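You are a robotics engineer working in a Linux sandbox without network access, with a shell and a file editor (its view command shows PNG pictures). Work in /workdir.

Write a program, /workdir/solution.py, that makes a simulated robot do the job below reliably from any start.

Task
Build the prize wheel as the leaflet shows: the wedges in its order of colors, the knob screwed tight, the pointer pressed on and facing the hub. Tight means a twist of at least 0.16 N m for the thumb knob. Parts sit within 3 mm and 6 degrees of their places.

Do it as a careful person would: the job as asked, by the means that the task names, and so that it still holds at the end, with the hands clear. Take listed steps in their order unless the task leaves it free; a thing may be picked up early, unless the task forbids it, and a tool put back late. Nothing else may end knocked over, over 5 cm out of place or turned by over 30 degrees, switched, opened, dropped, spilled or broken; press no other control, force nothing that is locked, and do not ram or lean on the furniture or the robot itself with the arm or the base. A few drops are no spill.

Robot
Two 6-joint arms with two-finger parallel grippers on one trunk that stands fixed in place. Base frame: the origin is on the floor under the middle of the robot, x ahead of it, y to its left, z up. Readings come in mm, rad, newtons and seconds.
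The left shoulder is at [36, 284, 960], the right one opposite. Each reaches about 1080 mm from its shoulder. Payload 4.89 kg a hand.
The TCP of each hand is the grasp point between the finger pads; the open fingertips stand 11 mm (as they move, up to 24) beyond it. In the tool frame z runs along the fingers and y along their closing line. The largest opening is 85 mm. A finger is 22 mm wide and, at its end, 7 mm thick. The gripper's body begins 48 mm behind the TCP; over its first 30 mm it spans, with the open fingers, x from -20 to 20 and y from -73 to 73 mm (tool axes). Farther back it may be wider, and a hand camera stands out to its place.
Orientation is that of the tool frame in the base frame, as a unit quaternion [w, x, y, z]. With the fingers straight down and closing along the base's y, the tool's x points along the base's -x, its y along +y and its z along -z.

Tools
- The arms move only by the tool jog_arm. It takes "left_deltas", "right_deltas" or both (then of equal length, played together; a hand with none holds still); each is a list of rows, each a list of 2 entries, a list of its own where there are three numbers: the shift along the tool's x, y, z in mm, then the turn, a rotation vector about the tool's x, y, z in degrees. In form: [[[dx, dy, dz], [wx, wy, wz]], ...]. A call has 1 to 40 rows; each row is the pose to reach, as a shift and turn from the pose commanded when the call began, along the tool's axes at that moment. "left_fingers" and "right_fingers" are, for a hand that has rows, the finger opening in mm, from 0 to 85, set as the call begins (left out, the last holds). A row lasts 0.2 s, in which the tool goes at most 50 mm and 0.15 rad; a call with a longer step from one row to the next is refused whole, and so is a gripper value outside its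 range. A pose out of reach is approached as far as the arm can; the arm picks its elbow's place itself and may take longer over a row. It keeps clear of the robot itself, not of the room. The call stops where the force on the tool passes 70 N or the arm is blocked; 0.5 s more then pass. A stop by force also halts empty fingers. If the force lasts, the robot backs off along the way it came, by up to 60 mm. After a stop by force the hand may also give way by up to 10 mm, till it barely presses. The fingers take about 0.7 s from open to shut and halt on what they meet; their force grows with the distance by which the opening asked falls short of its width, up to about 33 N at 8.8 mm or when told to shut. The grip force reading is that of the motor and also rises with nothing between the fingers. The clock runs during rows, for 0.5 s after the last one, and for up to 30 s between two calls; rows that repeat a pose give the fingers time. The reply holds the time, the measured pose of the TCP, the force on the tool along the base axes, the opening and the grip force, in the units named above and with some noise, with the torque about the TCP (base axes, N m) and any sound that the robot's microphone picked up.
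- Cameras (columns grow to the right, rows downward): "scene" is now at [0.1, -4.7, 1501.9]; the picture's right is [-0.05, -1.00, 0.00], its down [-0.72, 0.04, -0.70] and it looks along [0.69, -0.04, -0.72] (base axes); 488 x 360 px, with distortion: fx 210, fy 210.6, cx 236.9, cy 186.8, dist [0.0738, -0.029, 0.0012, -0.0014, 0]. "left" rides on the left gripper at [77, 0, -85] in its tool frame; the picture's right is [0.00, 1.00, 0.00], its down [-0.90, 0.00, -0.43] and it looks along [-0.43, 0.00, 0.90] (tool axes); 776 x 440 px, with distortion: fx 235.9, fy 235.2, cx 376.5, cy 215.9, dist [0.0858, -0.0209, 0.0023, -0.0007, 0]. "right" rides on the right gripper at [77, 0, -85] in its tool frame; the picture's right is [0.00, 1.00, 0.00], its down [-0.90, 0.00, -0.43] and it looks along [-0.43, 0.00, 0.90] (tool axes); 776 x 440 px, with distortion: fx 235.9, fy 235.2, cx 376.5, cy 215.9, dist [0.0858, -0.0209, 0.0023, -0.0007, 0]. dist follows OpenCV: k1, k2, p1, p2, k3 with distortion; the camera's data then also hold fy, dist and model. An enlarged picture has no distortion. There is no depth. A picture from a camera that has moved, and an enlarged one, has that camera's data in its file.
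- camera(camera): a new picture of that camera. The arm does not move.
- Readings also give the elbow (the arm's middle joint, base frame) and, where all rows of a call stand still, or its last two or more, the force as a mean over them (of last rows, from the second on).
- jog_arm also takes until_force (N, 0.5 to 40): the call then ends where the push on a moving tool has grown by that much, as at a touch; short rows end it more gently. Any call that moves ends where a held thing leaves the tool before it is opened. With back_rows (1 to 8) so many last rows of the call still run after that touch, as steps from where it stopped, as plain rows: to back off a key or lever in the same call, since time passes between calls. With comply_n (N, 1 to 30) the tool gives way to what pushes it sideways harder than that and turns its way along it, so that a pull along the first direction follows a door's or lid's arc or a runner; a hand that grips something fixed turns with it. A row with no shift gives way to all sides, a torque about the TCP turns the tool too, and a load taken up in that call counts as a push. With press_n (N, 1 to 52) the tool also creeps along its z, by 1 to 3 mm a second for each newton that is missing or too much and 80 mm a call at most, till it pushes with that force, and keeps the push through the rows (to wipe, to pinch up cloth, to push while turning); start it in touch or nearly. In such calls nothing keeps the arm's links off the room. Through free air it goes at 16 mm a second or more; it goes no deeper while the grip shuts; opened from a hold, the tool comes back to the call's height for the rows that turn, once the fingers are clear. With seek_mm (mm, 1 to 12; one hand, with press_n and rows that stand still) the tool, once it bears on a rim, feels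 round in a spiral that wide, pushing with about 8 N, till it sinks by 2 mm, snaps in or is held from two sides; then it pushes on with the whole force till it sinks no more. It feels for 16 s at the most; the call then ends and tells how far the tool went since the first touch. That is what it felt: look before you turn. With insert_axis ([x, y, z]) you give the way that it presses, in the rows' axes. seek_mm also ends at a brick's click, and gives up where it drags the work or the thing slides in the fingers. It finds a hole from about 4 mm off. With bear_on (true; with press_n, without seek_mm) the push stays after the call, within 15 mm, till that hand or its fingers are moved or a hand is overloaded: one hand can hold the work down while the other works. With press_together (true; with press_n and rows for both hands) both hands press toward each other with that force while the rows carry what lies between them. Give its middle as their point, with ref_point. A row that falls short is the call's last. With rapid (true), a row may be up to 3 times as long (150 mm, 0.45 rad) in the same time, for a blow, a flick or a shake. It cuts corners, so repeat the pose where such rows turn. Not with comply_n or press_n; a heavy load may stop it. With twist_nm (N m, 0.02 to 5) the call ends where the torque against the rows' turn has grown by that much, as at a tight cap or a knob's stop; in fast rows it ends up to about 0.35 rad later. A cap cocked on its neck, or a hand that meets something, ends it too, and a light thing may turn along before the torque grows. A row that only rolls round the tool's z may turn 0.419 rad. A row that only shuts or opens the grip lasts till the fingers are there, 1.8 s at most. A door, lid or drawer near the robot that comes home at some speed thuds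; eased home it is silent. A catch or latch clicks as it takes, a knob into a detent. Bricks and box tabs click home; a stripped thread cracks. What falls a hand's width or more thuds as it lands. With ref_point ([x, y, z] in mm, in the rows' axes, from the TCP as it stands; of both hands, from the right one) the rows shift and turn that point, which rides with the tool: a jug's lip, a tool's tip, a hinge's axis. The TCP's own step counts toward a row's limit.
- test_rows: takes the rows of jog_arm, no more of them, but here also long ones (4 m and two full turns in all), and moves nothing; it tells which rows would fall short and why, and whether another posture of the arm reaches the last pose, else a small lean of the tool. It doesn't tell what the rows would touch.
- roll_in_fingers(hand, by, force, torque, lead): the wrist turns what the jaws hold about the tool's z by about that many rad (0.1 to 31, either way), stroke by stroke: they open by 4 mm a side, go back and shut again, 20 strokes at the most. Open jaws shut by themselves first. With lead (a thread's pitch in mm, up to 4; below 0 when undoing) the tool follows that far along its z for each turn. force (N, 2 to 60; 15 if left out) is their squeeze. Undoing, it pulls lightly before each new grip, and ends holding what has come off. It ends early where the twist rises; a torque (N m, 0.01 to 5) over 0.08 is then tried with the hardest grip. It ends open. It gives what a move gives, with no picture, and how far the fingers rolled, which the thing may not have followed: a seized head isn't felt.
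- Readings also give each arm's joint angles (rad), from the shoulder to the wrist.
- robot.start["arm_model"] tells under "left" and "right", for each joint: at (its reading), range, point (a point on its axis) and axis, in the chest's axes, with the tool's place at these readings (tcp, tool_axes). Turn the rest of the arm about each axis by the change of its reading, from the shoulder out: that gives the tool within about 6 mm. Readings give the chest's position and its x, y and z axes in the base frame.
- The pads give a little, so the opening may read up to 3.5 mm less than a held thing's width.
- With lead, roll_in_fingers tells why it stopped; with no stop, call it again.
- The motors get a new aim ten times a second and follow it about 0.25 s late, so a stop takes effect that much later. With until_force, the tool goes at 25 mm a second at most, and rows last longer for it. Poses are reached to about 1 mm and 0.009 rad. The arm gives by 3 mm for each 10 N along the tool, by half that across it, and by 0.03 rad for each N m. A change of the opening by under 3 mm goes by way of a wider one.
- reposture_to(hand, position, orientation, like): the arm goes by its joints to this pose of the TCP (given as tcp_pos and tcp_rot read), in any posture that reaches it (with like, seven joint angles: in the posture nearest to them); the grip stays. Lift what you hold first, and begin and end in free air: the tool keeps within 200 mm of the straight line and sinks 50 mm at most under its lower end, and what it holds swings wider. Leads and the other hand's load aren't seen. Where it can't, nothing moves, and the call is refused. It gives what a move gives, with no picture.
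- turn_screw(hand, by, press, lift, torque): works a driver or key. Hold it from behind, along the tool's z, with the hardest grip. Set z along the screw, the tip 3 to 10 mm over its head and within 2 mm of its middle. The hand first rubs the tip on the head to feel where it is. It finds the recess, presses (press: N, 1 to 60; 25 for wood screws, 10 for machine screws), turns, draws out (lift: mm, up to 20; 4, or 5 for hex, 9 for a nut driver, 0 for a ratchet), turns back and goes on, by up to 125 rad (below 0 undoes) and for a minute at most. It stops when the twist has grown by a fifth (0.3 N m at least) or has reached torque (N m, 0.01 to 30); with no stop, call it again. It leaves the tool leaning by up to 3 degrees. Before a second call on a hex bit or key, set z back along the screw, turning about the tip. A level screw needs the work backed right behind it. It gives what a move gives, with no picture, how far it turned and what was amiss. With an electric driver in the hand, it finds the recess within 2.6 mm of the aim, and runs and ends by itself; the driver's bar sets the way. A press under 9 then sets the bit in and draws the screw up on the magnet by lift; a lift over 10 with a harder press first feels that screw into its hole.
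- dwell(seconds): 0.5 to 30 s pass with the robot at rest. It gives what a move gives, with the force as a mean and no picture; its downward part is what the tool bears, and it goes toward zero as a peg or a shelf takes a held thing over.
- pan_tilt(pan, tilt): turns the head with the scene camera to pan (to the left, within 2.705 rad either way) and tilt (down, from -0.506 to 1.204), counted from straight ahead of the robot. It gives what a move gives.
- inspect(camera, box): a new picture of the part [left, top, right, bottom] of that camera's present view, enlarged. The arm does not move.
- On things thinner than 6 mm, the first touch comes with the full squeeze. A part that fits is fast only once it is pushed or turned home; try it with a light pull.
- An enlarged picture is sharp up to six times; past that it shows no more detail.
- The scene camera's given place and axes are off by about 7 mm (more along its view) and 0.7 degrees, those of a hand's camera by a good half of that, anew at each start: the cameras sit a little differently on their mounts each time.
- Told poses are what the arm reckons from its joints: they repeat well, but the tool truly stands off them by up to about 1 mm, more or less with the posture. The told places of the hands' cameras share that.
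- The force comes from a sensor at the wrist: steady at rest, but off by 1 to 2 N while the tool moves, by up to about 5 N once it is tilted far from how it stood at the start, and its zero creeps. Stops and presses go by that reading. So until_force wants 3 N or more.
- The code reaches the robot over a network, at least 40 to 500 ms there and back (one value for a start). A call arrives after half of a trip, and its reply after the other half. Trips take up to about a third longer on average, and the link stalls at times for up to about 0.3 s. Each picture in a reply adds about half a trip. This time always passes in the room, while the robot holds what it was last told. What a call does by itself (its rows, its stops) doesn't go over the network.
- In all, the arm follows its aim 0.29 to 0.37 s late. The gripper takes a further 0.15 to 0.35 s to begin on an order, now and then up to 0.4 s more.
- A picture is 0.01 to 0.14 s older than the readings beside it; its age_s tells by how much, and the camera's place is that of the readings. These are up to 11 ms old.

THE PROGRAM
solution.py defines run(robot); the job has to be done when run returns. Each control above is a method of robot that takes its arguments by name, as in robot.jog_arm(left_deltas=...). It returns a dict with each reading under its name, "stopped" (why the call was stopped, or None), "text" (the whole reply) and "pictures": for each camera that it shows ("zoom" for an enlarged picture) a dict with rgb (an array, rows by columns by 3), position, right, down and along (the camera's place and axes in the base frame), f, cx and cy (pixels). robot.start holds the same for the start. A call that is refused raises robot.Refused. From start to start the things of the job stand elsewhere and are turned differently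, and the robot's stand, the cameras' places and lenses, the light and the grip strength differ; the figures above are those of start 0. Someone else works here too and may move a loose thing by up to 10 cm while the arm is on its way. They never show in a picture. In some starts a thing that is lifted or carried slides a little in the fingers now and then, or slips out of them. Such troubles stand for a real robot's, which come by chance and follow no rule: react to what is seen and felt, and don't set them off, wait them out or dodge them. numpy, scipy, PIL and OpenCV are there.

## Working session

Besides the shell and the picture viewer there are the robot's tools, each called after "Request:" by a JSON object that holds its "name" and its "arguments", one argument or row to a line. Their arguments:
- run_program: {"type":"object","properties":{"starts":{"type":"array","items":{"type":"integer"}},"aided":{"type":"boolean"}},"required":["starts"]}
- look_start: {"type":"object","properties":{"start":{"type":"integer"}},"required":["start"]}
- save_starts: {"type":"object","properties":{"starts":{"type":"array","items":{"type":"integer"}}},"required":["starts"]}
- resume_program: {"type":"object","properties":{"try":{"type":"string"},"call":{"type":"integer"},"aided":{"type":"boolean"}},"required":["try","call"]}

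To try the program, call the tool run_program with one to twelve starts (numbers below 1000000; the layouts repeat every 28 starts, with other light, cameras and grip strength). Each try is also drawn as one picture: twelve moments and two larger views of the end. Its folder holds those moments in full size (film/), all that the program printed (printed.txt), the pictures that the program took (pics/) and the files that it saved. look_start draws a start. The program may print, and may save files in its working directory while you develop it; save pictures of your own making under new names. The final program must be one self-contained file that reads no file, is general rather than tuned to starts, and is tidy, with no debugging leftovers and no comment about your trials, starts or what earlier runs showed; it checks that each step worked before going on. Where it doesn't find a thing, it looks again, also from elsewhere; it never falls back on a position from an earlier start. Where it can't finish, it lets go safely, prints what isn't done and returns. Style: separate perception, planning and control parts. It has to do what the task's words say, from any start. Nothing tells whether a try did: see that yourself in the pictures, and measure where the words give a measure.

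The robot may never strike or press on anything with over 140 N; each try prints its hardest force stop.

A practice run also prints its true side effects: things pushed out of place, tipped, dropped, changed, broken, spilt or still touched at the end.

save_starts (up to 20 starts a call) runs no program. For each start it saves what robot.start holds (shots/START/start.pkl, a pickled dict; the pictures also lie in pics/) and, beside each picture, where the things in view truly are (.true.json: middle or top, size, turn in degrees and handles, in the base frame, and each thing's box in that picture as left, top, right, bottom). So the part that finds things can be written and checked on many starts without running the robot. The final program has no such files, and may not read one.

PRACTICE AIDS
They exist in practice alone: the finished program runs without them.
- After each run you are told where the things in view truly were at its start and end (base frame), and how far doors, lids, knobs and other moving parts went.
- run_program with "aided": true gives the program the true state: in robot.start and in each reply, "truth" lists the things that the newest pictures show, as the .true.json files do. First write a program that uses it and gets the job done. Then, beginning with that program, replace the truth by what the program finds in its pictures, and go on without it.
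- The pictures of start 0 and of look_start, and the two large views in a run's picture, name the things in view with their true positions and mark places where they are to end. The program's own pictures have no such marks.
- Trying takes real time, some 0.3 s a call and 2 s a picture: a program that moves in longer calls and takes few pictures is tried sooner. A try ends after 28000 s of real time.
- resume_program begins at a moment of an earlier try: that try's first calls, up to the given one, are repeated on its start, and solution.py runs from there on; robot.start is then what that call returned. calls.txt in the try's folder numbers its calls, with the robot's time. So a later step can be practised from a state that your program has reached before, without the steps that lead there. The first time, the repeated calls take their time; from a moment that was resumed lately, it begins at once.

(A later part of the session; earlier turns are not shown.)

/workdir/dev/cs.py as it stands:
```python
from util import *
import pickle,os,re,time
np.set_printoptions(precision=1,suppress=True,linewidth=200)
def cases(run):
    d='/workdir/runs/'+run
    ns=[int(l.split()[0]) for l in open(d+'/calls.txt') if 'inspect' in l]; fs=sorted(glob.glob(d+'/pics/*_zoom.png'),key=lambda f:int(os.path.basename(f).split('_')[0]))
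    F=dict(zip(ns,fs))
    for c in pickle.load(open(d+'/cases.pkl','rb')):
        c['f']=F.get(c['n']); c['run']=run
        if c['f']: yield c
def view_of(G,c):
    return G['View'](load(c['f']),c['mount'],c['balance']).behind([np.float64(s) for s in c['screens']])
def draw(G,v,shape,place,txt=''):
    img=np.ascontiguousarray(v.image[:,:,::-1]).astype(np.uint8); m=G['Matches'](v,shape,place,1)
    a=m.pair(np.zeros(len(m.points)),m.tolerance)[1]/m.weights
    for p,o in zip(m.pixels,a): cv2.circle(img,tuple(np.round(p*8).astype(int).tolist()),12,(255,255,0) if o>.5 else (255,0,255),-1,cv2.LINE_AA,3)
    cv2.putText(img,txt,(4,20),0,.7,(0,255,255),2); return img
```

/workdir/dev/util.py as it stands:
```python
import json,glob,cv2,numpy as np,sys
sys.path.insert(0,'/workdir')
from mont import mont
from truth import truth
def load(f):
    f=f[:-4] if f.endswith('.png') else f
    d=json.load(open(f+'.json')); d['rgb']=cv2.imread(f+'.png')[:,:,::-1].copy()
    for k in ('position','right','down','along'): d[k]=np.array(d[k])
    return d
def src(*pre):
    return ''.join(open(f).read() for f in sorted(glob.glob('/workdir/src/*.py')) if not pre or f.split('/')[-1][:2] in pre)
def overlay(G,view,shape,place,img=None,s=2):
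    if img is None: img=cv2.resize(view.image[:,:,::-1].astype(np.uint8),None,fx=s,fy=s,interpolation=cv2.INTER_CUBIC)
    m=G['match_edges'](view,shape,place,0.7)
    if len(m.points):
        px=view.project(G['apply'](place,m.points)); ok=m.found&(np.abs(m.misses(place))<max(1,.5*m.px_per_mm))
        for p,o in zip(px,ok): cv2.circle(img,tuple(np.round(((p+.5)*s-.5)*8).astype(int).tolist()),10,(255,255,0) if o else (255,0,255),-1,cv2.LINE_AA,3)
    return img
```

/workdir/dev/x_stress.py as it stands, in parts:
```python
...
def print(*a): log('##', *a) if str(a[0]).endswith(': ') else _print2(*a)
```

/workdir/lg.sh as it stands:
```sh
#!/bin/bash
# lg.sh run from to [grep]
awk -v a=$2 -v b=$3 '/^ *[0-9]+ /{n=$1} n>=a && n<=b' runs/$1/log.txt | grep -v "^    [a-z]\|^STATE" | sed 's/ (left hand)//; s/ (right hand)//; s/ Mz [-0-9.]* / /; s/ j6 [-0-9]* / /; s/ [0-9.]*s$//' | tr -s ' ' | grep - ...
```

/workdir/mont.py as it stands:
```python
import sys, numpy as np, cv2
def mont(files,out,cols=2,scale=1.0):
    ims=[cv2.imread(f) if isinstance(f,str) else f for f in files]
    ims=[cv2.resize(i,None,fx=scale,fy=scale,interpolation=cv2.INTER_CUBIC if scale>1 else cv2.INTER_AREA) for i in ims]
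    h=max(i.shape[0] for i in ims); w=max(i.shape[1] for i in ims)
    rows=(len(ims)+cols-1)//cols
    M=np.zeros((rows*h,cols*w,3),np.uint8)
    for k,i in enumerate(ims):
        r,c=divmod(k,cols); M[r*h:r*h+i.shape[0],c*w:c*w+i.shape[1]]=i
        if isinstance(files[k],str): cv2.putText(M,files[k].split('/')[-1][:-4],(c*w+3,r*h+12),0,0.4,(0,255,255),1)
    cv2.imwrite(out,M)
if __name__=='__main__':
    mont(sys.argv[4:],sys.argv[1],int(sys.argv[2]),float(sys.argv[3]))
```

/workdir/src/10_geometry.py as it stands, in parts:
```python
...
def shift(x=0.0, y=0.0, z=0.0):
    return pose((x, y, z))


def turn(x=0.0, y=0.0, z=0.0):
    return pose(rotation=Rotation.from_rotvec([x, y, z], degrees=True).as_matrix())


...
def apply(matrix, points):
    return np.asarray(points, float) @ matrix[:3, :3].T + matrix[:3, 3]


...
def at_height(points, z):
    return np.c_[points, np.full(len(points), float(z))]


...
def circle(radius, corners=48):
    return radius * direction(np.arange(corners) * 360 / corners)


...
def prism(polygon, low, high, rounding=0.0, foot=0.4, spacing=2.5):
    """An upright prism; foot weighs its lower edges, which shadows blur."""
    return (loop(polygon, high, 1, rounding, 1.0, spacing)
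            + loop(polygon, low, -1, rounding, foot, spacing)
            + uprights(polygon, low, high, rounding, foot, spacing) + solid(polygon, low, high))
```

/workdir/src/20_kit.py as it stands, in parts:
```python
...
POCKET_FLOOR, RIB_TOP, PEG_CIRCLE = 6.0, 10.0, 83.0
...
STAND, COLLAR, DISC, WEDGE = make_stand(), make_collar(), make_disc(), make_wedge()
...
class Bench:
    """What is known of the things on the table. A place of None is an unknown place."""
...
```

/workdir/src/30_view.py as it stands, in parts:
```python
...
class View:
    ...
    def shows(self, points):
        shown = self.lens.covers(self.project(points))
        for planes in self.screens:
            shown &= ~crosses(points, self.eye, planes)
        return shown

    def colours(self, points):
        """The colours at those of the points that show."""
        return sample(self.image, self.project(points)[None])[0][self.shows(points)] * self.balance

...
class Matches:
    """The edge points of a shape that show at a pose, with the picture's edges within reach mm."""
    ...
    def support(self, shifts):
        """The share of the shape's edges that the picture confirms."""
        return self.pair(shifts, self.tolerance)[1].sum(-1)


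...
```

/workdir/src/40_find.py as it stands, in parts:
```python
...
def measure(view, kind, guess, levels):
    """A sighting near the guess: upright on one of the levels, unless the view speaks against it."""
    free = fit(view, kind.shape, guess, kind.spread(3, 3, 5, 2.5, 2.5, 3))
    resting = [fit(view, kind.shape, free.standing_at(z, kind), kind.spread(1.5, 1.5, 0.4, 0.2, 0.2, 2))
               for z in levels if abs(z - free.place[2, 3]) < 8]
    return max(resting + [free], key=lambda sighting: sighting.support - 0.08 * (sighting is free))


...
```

```bash
cd /workdir; W=175 ./lg.sh 016_start19 518 610 "plan|sight|left [-0-9]|##" | sed 's/moved.*err/err/'; echo; W=175 ./lg.sh 016_start15 629 690 "plan|sight|left [-0-9]|##" | sed 's/moved.*err/err/'; python3 mont.py /tmp/m.png 6 0.4 $(ls runs/016_start19/o5[2-9]*knob.jpg | head -12) $(ls runs/016_start15/o6[3-9]*pointer.jpg | head -12)
```

```text
527 sight knob NONE 8.5s [639. 402.3 740. ] y0.0 t0.0 err [ -0.9 -3.5 11. 0. 0. -14. ] tilt 66
529 sight knob [719.8 254.2 794.8] y2.0 t88.1 sup 0.56 col 0.03 err [ 41.6 -166.9 65.8 87.1 -13.9 -5. ] tilt 66
531 sight knob [732.8 259.9 794.6] y2.4 t78.7 sup 0.55 col 0.02 err [ 55.6 -164.5 65.6 78.2 -9.3 -8.6] tilt 66
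plan knob left lean -50 head 68 cost 76 [683.5 298.5 739.6] y-30.0 t0.0
533 sight knob NONE 5.7s [732.8 259.9 794.6] y2.4 t78.7 err [ 55.6 -164.5 65.6 78.2 -9.3 -8.6] tilt 66
## Trouble with the knob: the knob is not where it was
542 sight knob NONE 8.7s [638.1 403.5 740. ] y0.0 t0.0 err [ -1.5 -2.2 11. 0. 0. -14. ] tilt 66
544 sight knob [726.2 261.2 810.5] y6.1 t76.9 sup 0.58 col 0.02 err [ 49.6 -161.6 81.5 75.8 -13.3 -0.3] tilt 66
546 sight knob NONE 8.7s [726.2 261.2 810.5] y6.1 t76.9 err [ 49.6 -161.6 81.5 75.8 -13.3 -0.3] tilt 66
548 sight knob NONE 9.4s [734.8 135.8 740. ] y0.0 t0.0 err [ 27.5 -285.3 11. 0. 0. -14. ] tilt 66
550 sight knob NONE 9.6s [698.1 403.5 740. ] y0.0 t0.0 err [ 56.8 -16.7 11. 0. 0. -14. ] tilt 66
552 sight knob [729.4 260.3 797.1] y7.9 t78.9 sup 0.57 col 0.04 err [ 52.4 -163.2 68.1 77.5 -14.7 3.5] tilt 66
554 sight knob NONE 8.1s [729.4 260.3 797.1] y7.9 t78.9 err [ 52.4 -163.2 68.1 77.5 -14.7 3.5] tilt 66
556 sight knob [760.8 44.8 792.2] y2.3 t57.0 sup 0.59 col 0.08 err [ 30.8 -380. 63.2 57. -4.4 -11.5] tilt 66
558 sight knob [745.2 38.5 800.7] y-1.8 t68.1 sup 0.64 col 0.09 err [ 14.2 -382.3 71.7 68.6 2. -21.5] tilt 66
plan knob right lean 20 head -67 cost 42 [758.5 -61.5 739.6] y90.0 t0.0
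562 sight knob NONE 4.3s [745.2 38.5 800.7] y-1.8 t68.1 err [ 14.2 -382.3 71.7 68.6 2. -21.5] tilt 66
## Trouble with the knob: the knob is not where it was
572 sight knob NONE 11.0s [638.6 403.8 740. ] y0.0 t0.0 err [ -1. -2. 11. 0. 0. -14.] tilt 66
574 sight knob [669.7 136.1 788.8] y24.9 t96.6 sup 0.56 col 0.01 err [ -35.6 -269.3 59.8 96.5 7.4 10.1] tilt 66
576 sight knob [615.3 118.6 785.4] y95.5 t78.9 sup 0.59 col 0.05 err [-273.1 92.5 56.4 78.4 12.9 -22.1] tilt 6
plan knob left lean -50 head -248 cost 97 [608.5 283.5 739.6] y-90.0 t0.0
578 sight knob [591.8 148.2 810.9] y123.4 t146.4 sup 0.82 col 0.07 err [-238.7 108.2 81.9 145.3 31.4 -19.8] tilt 
plan knob left lean -130 head -248 cost 841 [608.5 283.5 755.7] y-97.5 t90.0
580 sight knob [571.1 119.4 814.5] y129.2 t135.5 sup 0.81 col 0.06 err [-89.4 280.6 85.5 145.9 -12.9 -48.5]
plan knob right lean 90 head -22 cost 837 [608.5 283.5 755.7] y-82.5 t90.0
584 sight knob NONE 0.6s [571.1 119.4 814.5] y129.2 t135.5 err [-89.4 280.6 85.5 145.9 -12.9 -48.5] tilt 66
## Trouble with the knob: the knob is not where it was
593 sight knob NONE 11.0s [639. 402.3 740. ] y0.0 t0.0 err [ -0.9 -3.6 11. 0. 0. -14. ] tilt 66
595 sight knob [500.6 64.5 790.9] y-47.8 t84.3 sup 0.63 col 0.04 err [ 57.2 -364. 61.9 -27.1 80.5 20.1] tilt 66
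597 sight knob [496.4 30.6 761.1] y37.0 t70.0 sup 0.65 col 0.04 err [-395.2 -71.1 32.1 42.7 57.5 -38.7] tilt 66
plan knob left lean 20 head -22 cost 43 [608.5 -61.5 739.6] y0.0 t0.0
599 sight knob [508.6 38.8 782.3] y95.7 t93.9 sup 0.62 col 0.09 err [-324.8 215.4 53.3 92.2 35.1 -52.6] tilt 66
plan knob right lean 45 head -22 cost 105 [608.5 -61.5 739.6] y30.0 t0.0
602 sight knob [511.5 47.3 799.7] y100.7 t95.6 sup 0.65 col 0.06 err [-317.2 210.5 70.7 92.5 42.1 -57.6] tilt 66
plan knob left lean 45 head -22 cost 108 [608.5 -61.5 739.6] y0.0 t0.0
605 sight knob [513.3 46.6 798.1] y104.2 t97.4 sup 0.63 col 0.07 err [-318.3 208.9 69.1 94.1 42.9 -56.5] tilt 66
 left 0.2
## Trouble with the knob: the fingers don't hold it

638 sight pointer [810.3 87.1 822.3] y-148.1 t91.4 sup 0.63 col 0.05 err [ 2.2 -242.5 82.3 68.4 -84.1 94.9] ti
640 sight pointer [829.1 48.5 821.3] y92.2 t132.0 sup 0.61 col 0.02 err [ 9.6 -284.9 81.3 -108.9 -88.6 -45.5] ti
plan pointer left lean -115 head 0 cost 833 [672.9 -67.1 785.7] y0.0 t90.0
642 sight pointer [820.2 66.7 757.7] y-88.5 t8.2 sup 0.58 col 0.03 err [ 6.1 -264.9 17.7 8.8 -3.4 -104.6] tilt 
plan pointer left lean 0 head 0 cost 22 [828. -0.4 759.8] y-87.2 t0.1
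644 sight pointer NONE 0.3s [820.2 66.7 757.7] y-88.5 t8.2 err [ 6.1 -264.9 17.7 8.8 -3.4 -104.6] tilt 90
## Trouble with the pointer: the pointer is not where it was
653 sight pointer [830.8 78.7 777.1] y5.9 t63.4 sup 0.64 col 0.04 err [ 19.6 -256.3 37.1 62.6 12.4 -19.7] tilt 
655 sight pointer [828.7 43.1 822.7] y102.5 t119.1 sup 0.70 col 0.03 err [ 7.7 -289.9 82.7 -92.2 -88.2 -53.3] ti
plan pointer left lean -75 head 0 cost 186 [672.9 -67.1 740. ] y-120.0 t0.0
657 sight pointer NONE 2.0s [828.7 43.1 822.7] y102.5 t119.1 err [ 7.7 -289.9 82.7 -92.2 -88.2 -53.3] tilt 90
## Trouble with the pointer: the pointer is not where it was
666 sight pointer [812.8 76.9 776.5] y-39.0 t81.9 sup 0.70 col 0.02 err [ 1.8 -253.1 36.5 81.2 41.9 -80.8] tilt 90
668 sight pointer [788.1 66.8 814.2] y-82.7 t127.3 sup 0.67 col 0.02 err [ -24.8 -256. 74.2 -92.4 103.7 -5
plan pointer right lean -130 head -90 cost 852 [672.9 -67.1 752. ] y90.0 t90.0
672 sight pointer [822.6 39.4 819. ] y93.5 t111.1 sup 0.66 col 0.04 err [ 0.8 -291.8 79. -104.3 -71.9 -75.4] ti
plan pointer left lean -70 head 0 cost 160 [672.9 -67.1 740. ] y-120.0 t0.0
676 sight pointer [812. 75.4 760.5] y-91.8 t33.4 sup 0.74 col 0.01 err [ 0.6 -254.3 20.5 29.5 25. -103.6] tilt 9
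## Trouble with the pointer: no grasp gets it to its seat
685 sight pointer [828. 77.7 776.6] y1.1 t65.2 sup 0.63 col 0.01 err [ 16.6 -256.5 36.6 62.7 20.5 -29.7] tilt 90
687 sight pointer [822.2 89.1 798.4] y155.0 t67.8 sup 0.68 col 0.01 err [ 14.1 -243.9 58.4 46.9 -63.7 99. ] tilt
plan pointer right lean -45 head 0 cost 54 [747.9 -97.1 740. ] y-60.0 t0.0
690 sight pointer [849.9 31.5 777. ] y-7.6 t69.7 sup 0.73 col 0.04 err [ 24.9 -306.9 37. -51.7 -49.8 -43.9] ti
## Trouble with the pointer: no grasp gets it to its seat
```

View /tmp/m.png

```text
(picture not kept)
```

```bash
cd /workdir; W=130 ./lg.sh 016_start22 505 600 "plan|sight|left [-0-9]|##" | sed 's/moved.*tilt/tilt/' | head -34; echo; W=130 ./lg.sh 016_start13 211 246 "plan|sight|left [-0-9]|##|fingers=0" | sed 's/moved.*tilt/tilt/'; python3 mont.py /tmp/m.png 6 0.36 $(ls runs/016_start13/o22*white*.jpg | head -3) $(ls runs/016_start13/o6[12]*knob.jpg | head -2) $(ls runs/016_start13/o77*pointer.jpg | head -2) $(ls runs/016_start15/o{49[5-9],50}*knob.jpg | head -3) $(ls runs/016_start22/o7[01]*pointer.jpg | head -5) $(ls runs/016_start22/o78*pointer.jpg | head -3)
```

```text
514 sight knob [779.9 392.5 749.6] y-14.8 t66.4 sup 0.86 col 0.03 moved [ 8.1 14.8 9.6 66.6 6.9 -22.9] free [-0.3 0.5 0.4] 0.85 er
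516 sight knob [779.4 392.3 749.7] y-14.4 t66.6 sup 0.85 col 0.03 moved [-0.4 -0.1 0.2 0.1 0.2 0.5] free [-0.2 0.1 -0. ] 0.83 err 
plan knob left lean -50 head -248 cost 44 [673.5 283.5 739.6] y150.0 t0.0
518 sight knob [779.1 391.6 749.6] y-14.7 t66.5 sup 0.98 col 0.02 moved [-0.1 -0.4 0.7 -0. -0.3 -0.1] free [-1.3 0.5 0.1] 0.97 err
 left -0.2
 left 1.9
529 sight knob [674.2 283.1 739.7] y149.4 t0.0 sup 0.97 col 0.08 moved [-0.4 -0.1 -1.8 0.2 -0. -1. ] free [-0.4 0.4 -0.2] 0.98 err
plan knob left lean 0 head -202 cost 1 [850. 186.4 804.5] y178.9 t0.1
531 sight knob [674.4 283.3 739.9] y149.4 t0.0 sup 0.96 col 0.01 moved [-0. -0.3 0.2 -0. 0. 0. ] free [-0.1 -0.1 -0.1] 0.94 err [ 
 left 0.0
## DROP knob from 76 went 189 z 0 tilt 180
## Trouble with the knob: 
548 sight knob [623.2 109.3 727.2] y-18.9 t1.5 sup 0.88 col 0.02 moved [ 11.5 0.7 -12.8 -1.4 -0.6 -18.9] free [-0.8 -0.4 -0.2] 0.9
550 sight knob [622.7 109.8 765.4] y-19.2 t179.7 sup 0.89 col 0.01 moved [ -0.1 -0.6 38.1 -178.7 0.5 0.8] free [-0.6 0. -0.1] 0.88
plan knob left lean -140 head -202 cost 916 [658.5 43.5 755.7] y-82.5 t90.0
552 sight knob [622. 110.3 765.6] y-19.0 t178.8 sup 0.83 col 0.03 moved [-0.8 -0.3 -0.3 0.6 0.7 -0.3] free [-0.1 0. 0.1] 0.84 err 
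 left -0.3
 left 0.4
562 sight knob [656.8 44.4 758.3] y-71.8 t95.0 sup 0.83 col 0.01 moved [-2.3 0.1 1.9 1. 5.3 5.7] free [ 0.2 -0. 0. ] 0.83 err [ 2.
plan knob right lean -50 head -202 cost 100 [658.5 13.5 739.6] y-60.0 t0.0
566 sight knob [654.8 45.2 758. ] y-73.1 t94.6 sup 0.95 col 0.02 moved [-0.4 -1. 1.9 0.6 -0.8 -1.1] free [-1.3 0.8 1.2] 0.94 err [
 left -0.1
 left 2.1
576 sight knob [659.6 14.1 740.1] y-60.7 t0.0 sup 0.97 col 0.02 moved [ 0. 0.6 -1.6 -0.1 0. -0.9] free [0.1 0.4 0. ] 0.96 err [-1.
plan knob left lean 0 head 22 cost 1 [849.9 186.2 804.6] y-46.1 t0.1
580 sight knob [658.2 12.1 740. ] y-60.9 t0.0 sup 0.95 col 0.02 moved [ 1.1 -2.2 -0.1 -0. -0. -0.2] free [ 0. -0.2 -0.1] 0.95 err 
 left -0.3
## DROP knob from 103 went 21 z 63 tilt 0
## Trouble with the knob: 
597 sight knob [833.5 173.8 801.1] y-2.3 t0.9 sup 0.84 col 0.01 moved [-16.5 -13.1 61.1 0.6 -0.7 -2.3] free [ 0.5 -0.2 -0.3] 0.84 
599 sight knob [832.9 173.8 802.4] y-2.5 t0.6 sup 0.95 col 0.01 moved [-0.6 0. 1.4 -0.3 0.2 -0.2] free [ 0.1 -0.1 0.1] 0.92 err [-
plan knob left lean 0 head 22 cost 5 [849.7 186.4 804.4] y-46.2 t0.1

220 sight white wedge [ 790.3 -115.4 799. ] y-95.7 t176.2 sup 0.90 col 0.07 moved [ 50. 4.7 59. 118.1 -130.8 -0.5] free [0.1 0.1 0
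222 sight white wedge [ 795.7 -114.9 776.4] y-94.7 t0.1 sup 0.83 col 0.07 moved [ -2. -6.5 22.2 -177. 1.7 -4. ] free [-0.4 0.9 0. 
plan white wedge right lean 0 head 30 cost 2 [857.7 -94.7 776.4] y-49.7 t0.1
224 sight white wedge [ 797. -112.3 776.3] y-94.6 t0.0 sup 0.84 col 0.07 moved [-2.7 1. -0.1 -0.1 -0. 0.1] free [0.1 0.9 1.6] 0.86
 left -0.2
 227 582s r n1 fingers=0.0 [ 797.1 -112.4 810.4] F [ 0.6 -1.1 0. ] g 0.0 24.5 
## Trouble with the white wedge: the fingers don't hold it
237 sight white wedge [ 796.2 -114.7 778. ] y-94.7 t1.4 sup 0.82 col 0.07 moved [ -0.8 -2.4 38. 1.4 -0.7 -94.7] free [-0.4 0.6 0.1
239 sight white wedge [ 795.8 -115. 776.2] y-94.7 t0.1 sup 0.83 col 0.07 moved [ 0.3 -0.4 -1.7 -1.2 -0.4 -0. ] free [-0.4 1. 0. ] 
plan white wedge right lean 0 head 30 cost 2 [857.5 -94.8 776.1] y-49.7 t0.1
241 sight white wedge [ 796.9 -112.2 776.3] y-94.6 t0.0 sup 0.83 col 0.07 moved [-2.8 0.8 0. -0. -0. 0.1] free [0.1 1.2 2.1] 0.86 
 left -0.2
 244 629s r n1 fingers=0.0 [ 797.5 -112.2 810.6] F [ 0.4 -1. 0.3] g 0.0 25.3 
## Trouble with the white wedge: the fingers don't hold it
```

View /tmp/m.png

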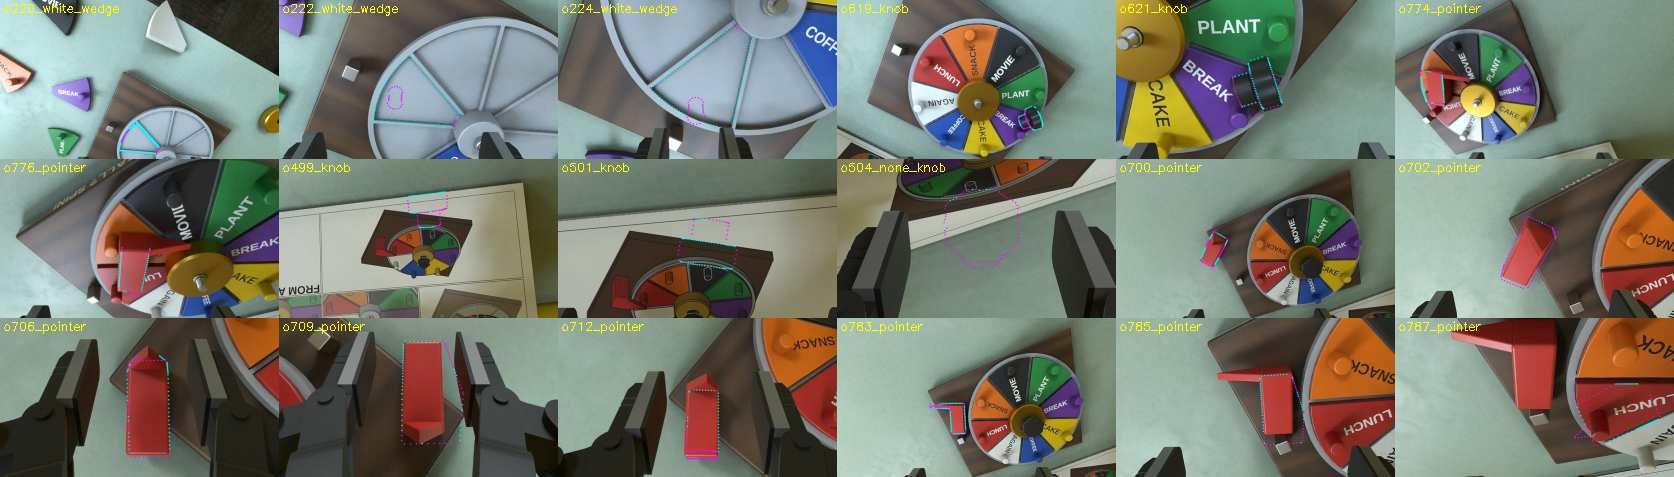

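```bash
cd /workdir/dev && cat > q2.py <<'E'
from cs import *
exec(src('10','20','30','40')); G=globals()
B=Bench(); P={p.name:p for p in [B.stand]+B.parts}
peg=prism(circle(6, 16), 8, 26, rounding=1, foot=0.3)
label=at_height(np.array(list(itertools.product(np.arange(38,72,1.3),(-3,-1.5,0,1.5,3))))-[PEG_CIRCLE,0],8)
def feats(v,place):
    m=Matches(v,peg,place,1); c=v.colours(apply(place,label)).min(1) if v.shows(apply(place,label)).sum()>5 else np.zeros(1)
    lo,hi=np.percentile(c,[10,90]); return m.support(0)*100,m.weights.sum()*100,hi-lo,np.abs(np.diff(c)).mean() if len(c)>1 else 0,len(c)
R={}; F=[]
for run in sys.argv[1:]:
  for c in cases(run):
    if c['what']=='sight' and c['true'] and 'wedge' in c['name'] and c['n']>45 and norm(c['true'][0][:3,3]-c['place'][:3,3])<8 and c['true'][1]<5 and c['name'][:3] in('whi','bla','yel','pur'):
        v=view_of(G,c); r=measure(v,WEDGE,c['place'],[740,776]); R.setdefault(c['name'],[]).append(feats(v,r.place))
    if c['what']=='group' and c['group'][0][0]=='disc' and len(c['group'])<6 and c['n']%3==0:
        v=view_of(G,c); g=c['group'][0][1]@turn(z=-135+45*(c['n']%2))@shift(83,0,6); r=measure(v,WEDGE,g,[776])
        if r.support>.55: F.append(feats(v,r.place))
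for k,v in R.items(): print(k,len(v),np.percentile(v,[0,5,50],axis=0).T.tolist().__repr__()[:0],*np.percentile(v,[0,5,50],axis=0).T)
print('pocket',len(F),*np.percentile(F,[50,95,100],axis=0).T)
E
python3 q2.py 013_start{57,58,60,61} 016_start{13,15} > /tmp/a.txt & python3 q2.py 013_start{63,64,66} 016_start{19,22}; wait; cat /tmp/a.txt
```

```text
yellow wedge 26  [44.6 47.7 57.2] [81.3 87.5 87.5] [17.8 21.8 30.2] [ 4.3  7.4 11.4] [135. 135. 135.]
white wedge 25  [41.5 52.2 58.7] [87.5 87.5 87.5] [ 60.4 120.2 172.1] [ 3.7 16.1 58.2] [ 93. 127. 135.]
black wedge 19  [ 9.3 27.1 49.3] [87.5 87.5 91.9] [127.1 160.1 195.9] [ 5.1 42.6 58.9] [135. 135. 135.]
purple wedge 19  [33.6 45.2 57.1] [87.5 87.5 87.5] [160.9 161.2 179.5] [62.3 64.3 73.8] [135. 135. 135.]
pocket 20 [ 3.8 13.8 18.7] [54.4 91.9 91.9] [21.8 31.8 36.7] [2.4 3.5 4.5] [135. 135. 135.]
yellow wedge 35  [45.9 49.1 60.9] [87.5 87.5 91.9] [12.3 19.5 34. ] [ 5.   7.1 13.2] [135. 135. 135.]
white wedge 23  [47.9 52.4 58.5] [87.5 87.5 87.5] [137.2 147.4 188. ] [44.4 49.4 60.3] [114.  117.5 135. ]
black wedge 26  [23.7 46.6 56.8] [87.5 87.5 87.5] [155.  164.4 185.8] [50.6 52.2 62. ] [135. 135. 135.]
purple wedge 30  [ 9.1 35.5 53. ] [87.5 87.5 87.5] [ 63.3 101.2 166.3] [ 2.7 22.9 71.2] [135. 135. 135.]
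pocket 32 [ 3.  14.5 15.2] [86.6 91.9 91.9] [14.  38.8 39.8] [1.6 2.8 4.6] [135. 135. 135.]
```

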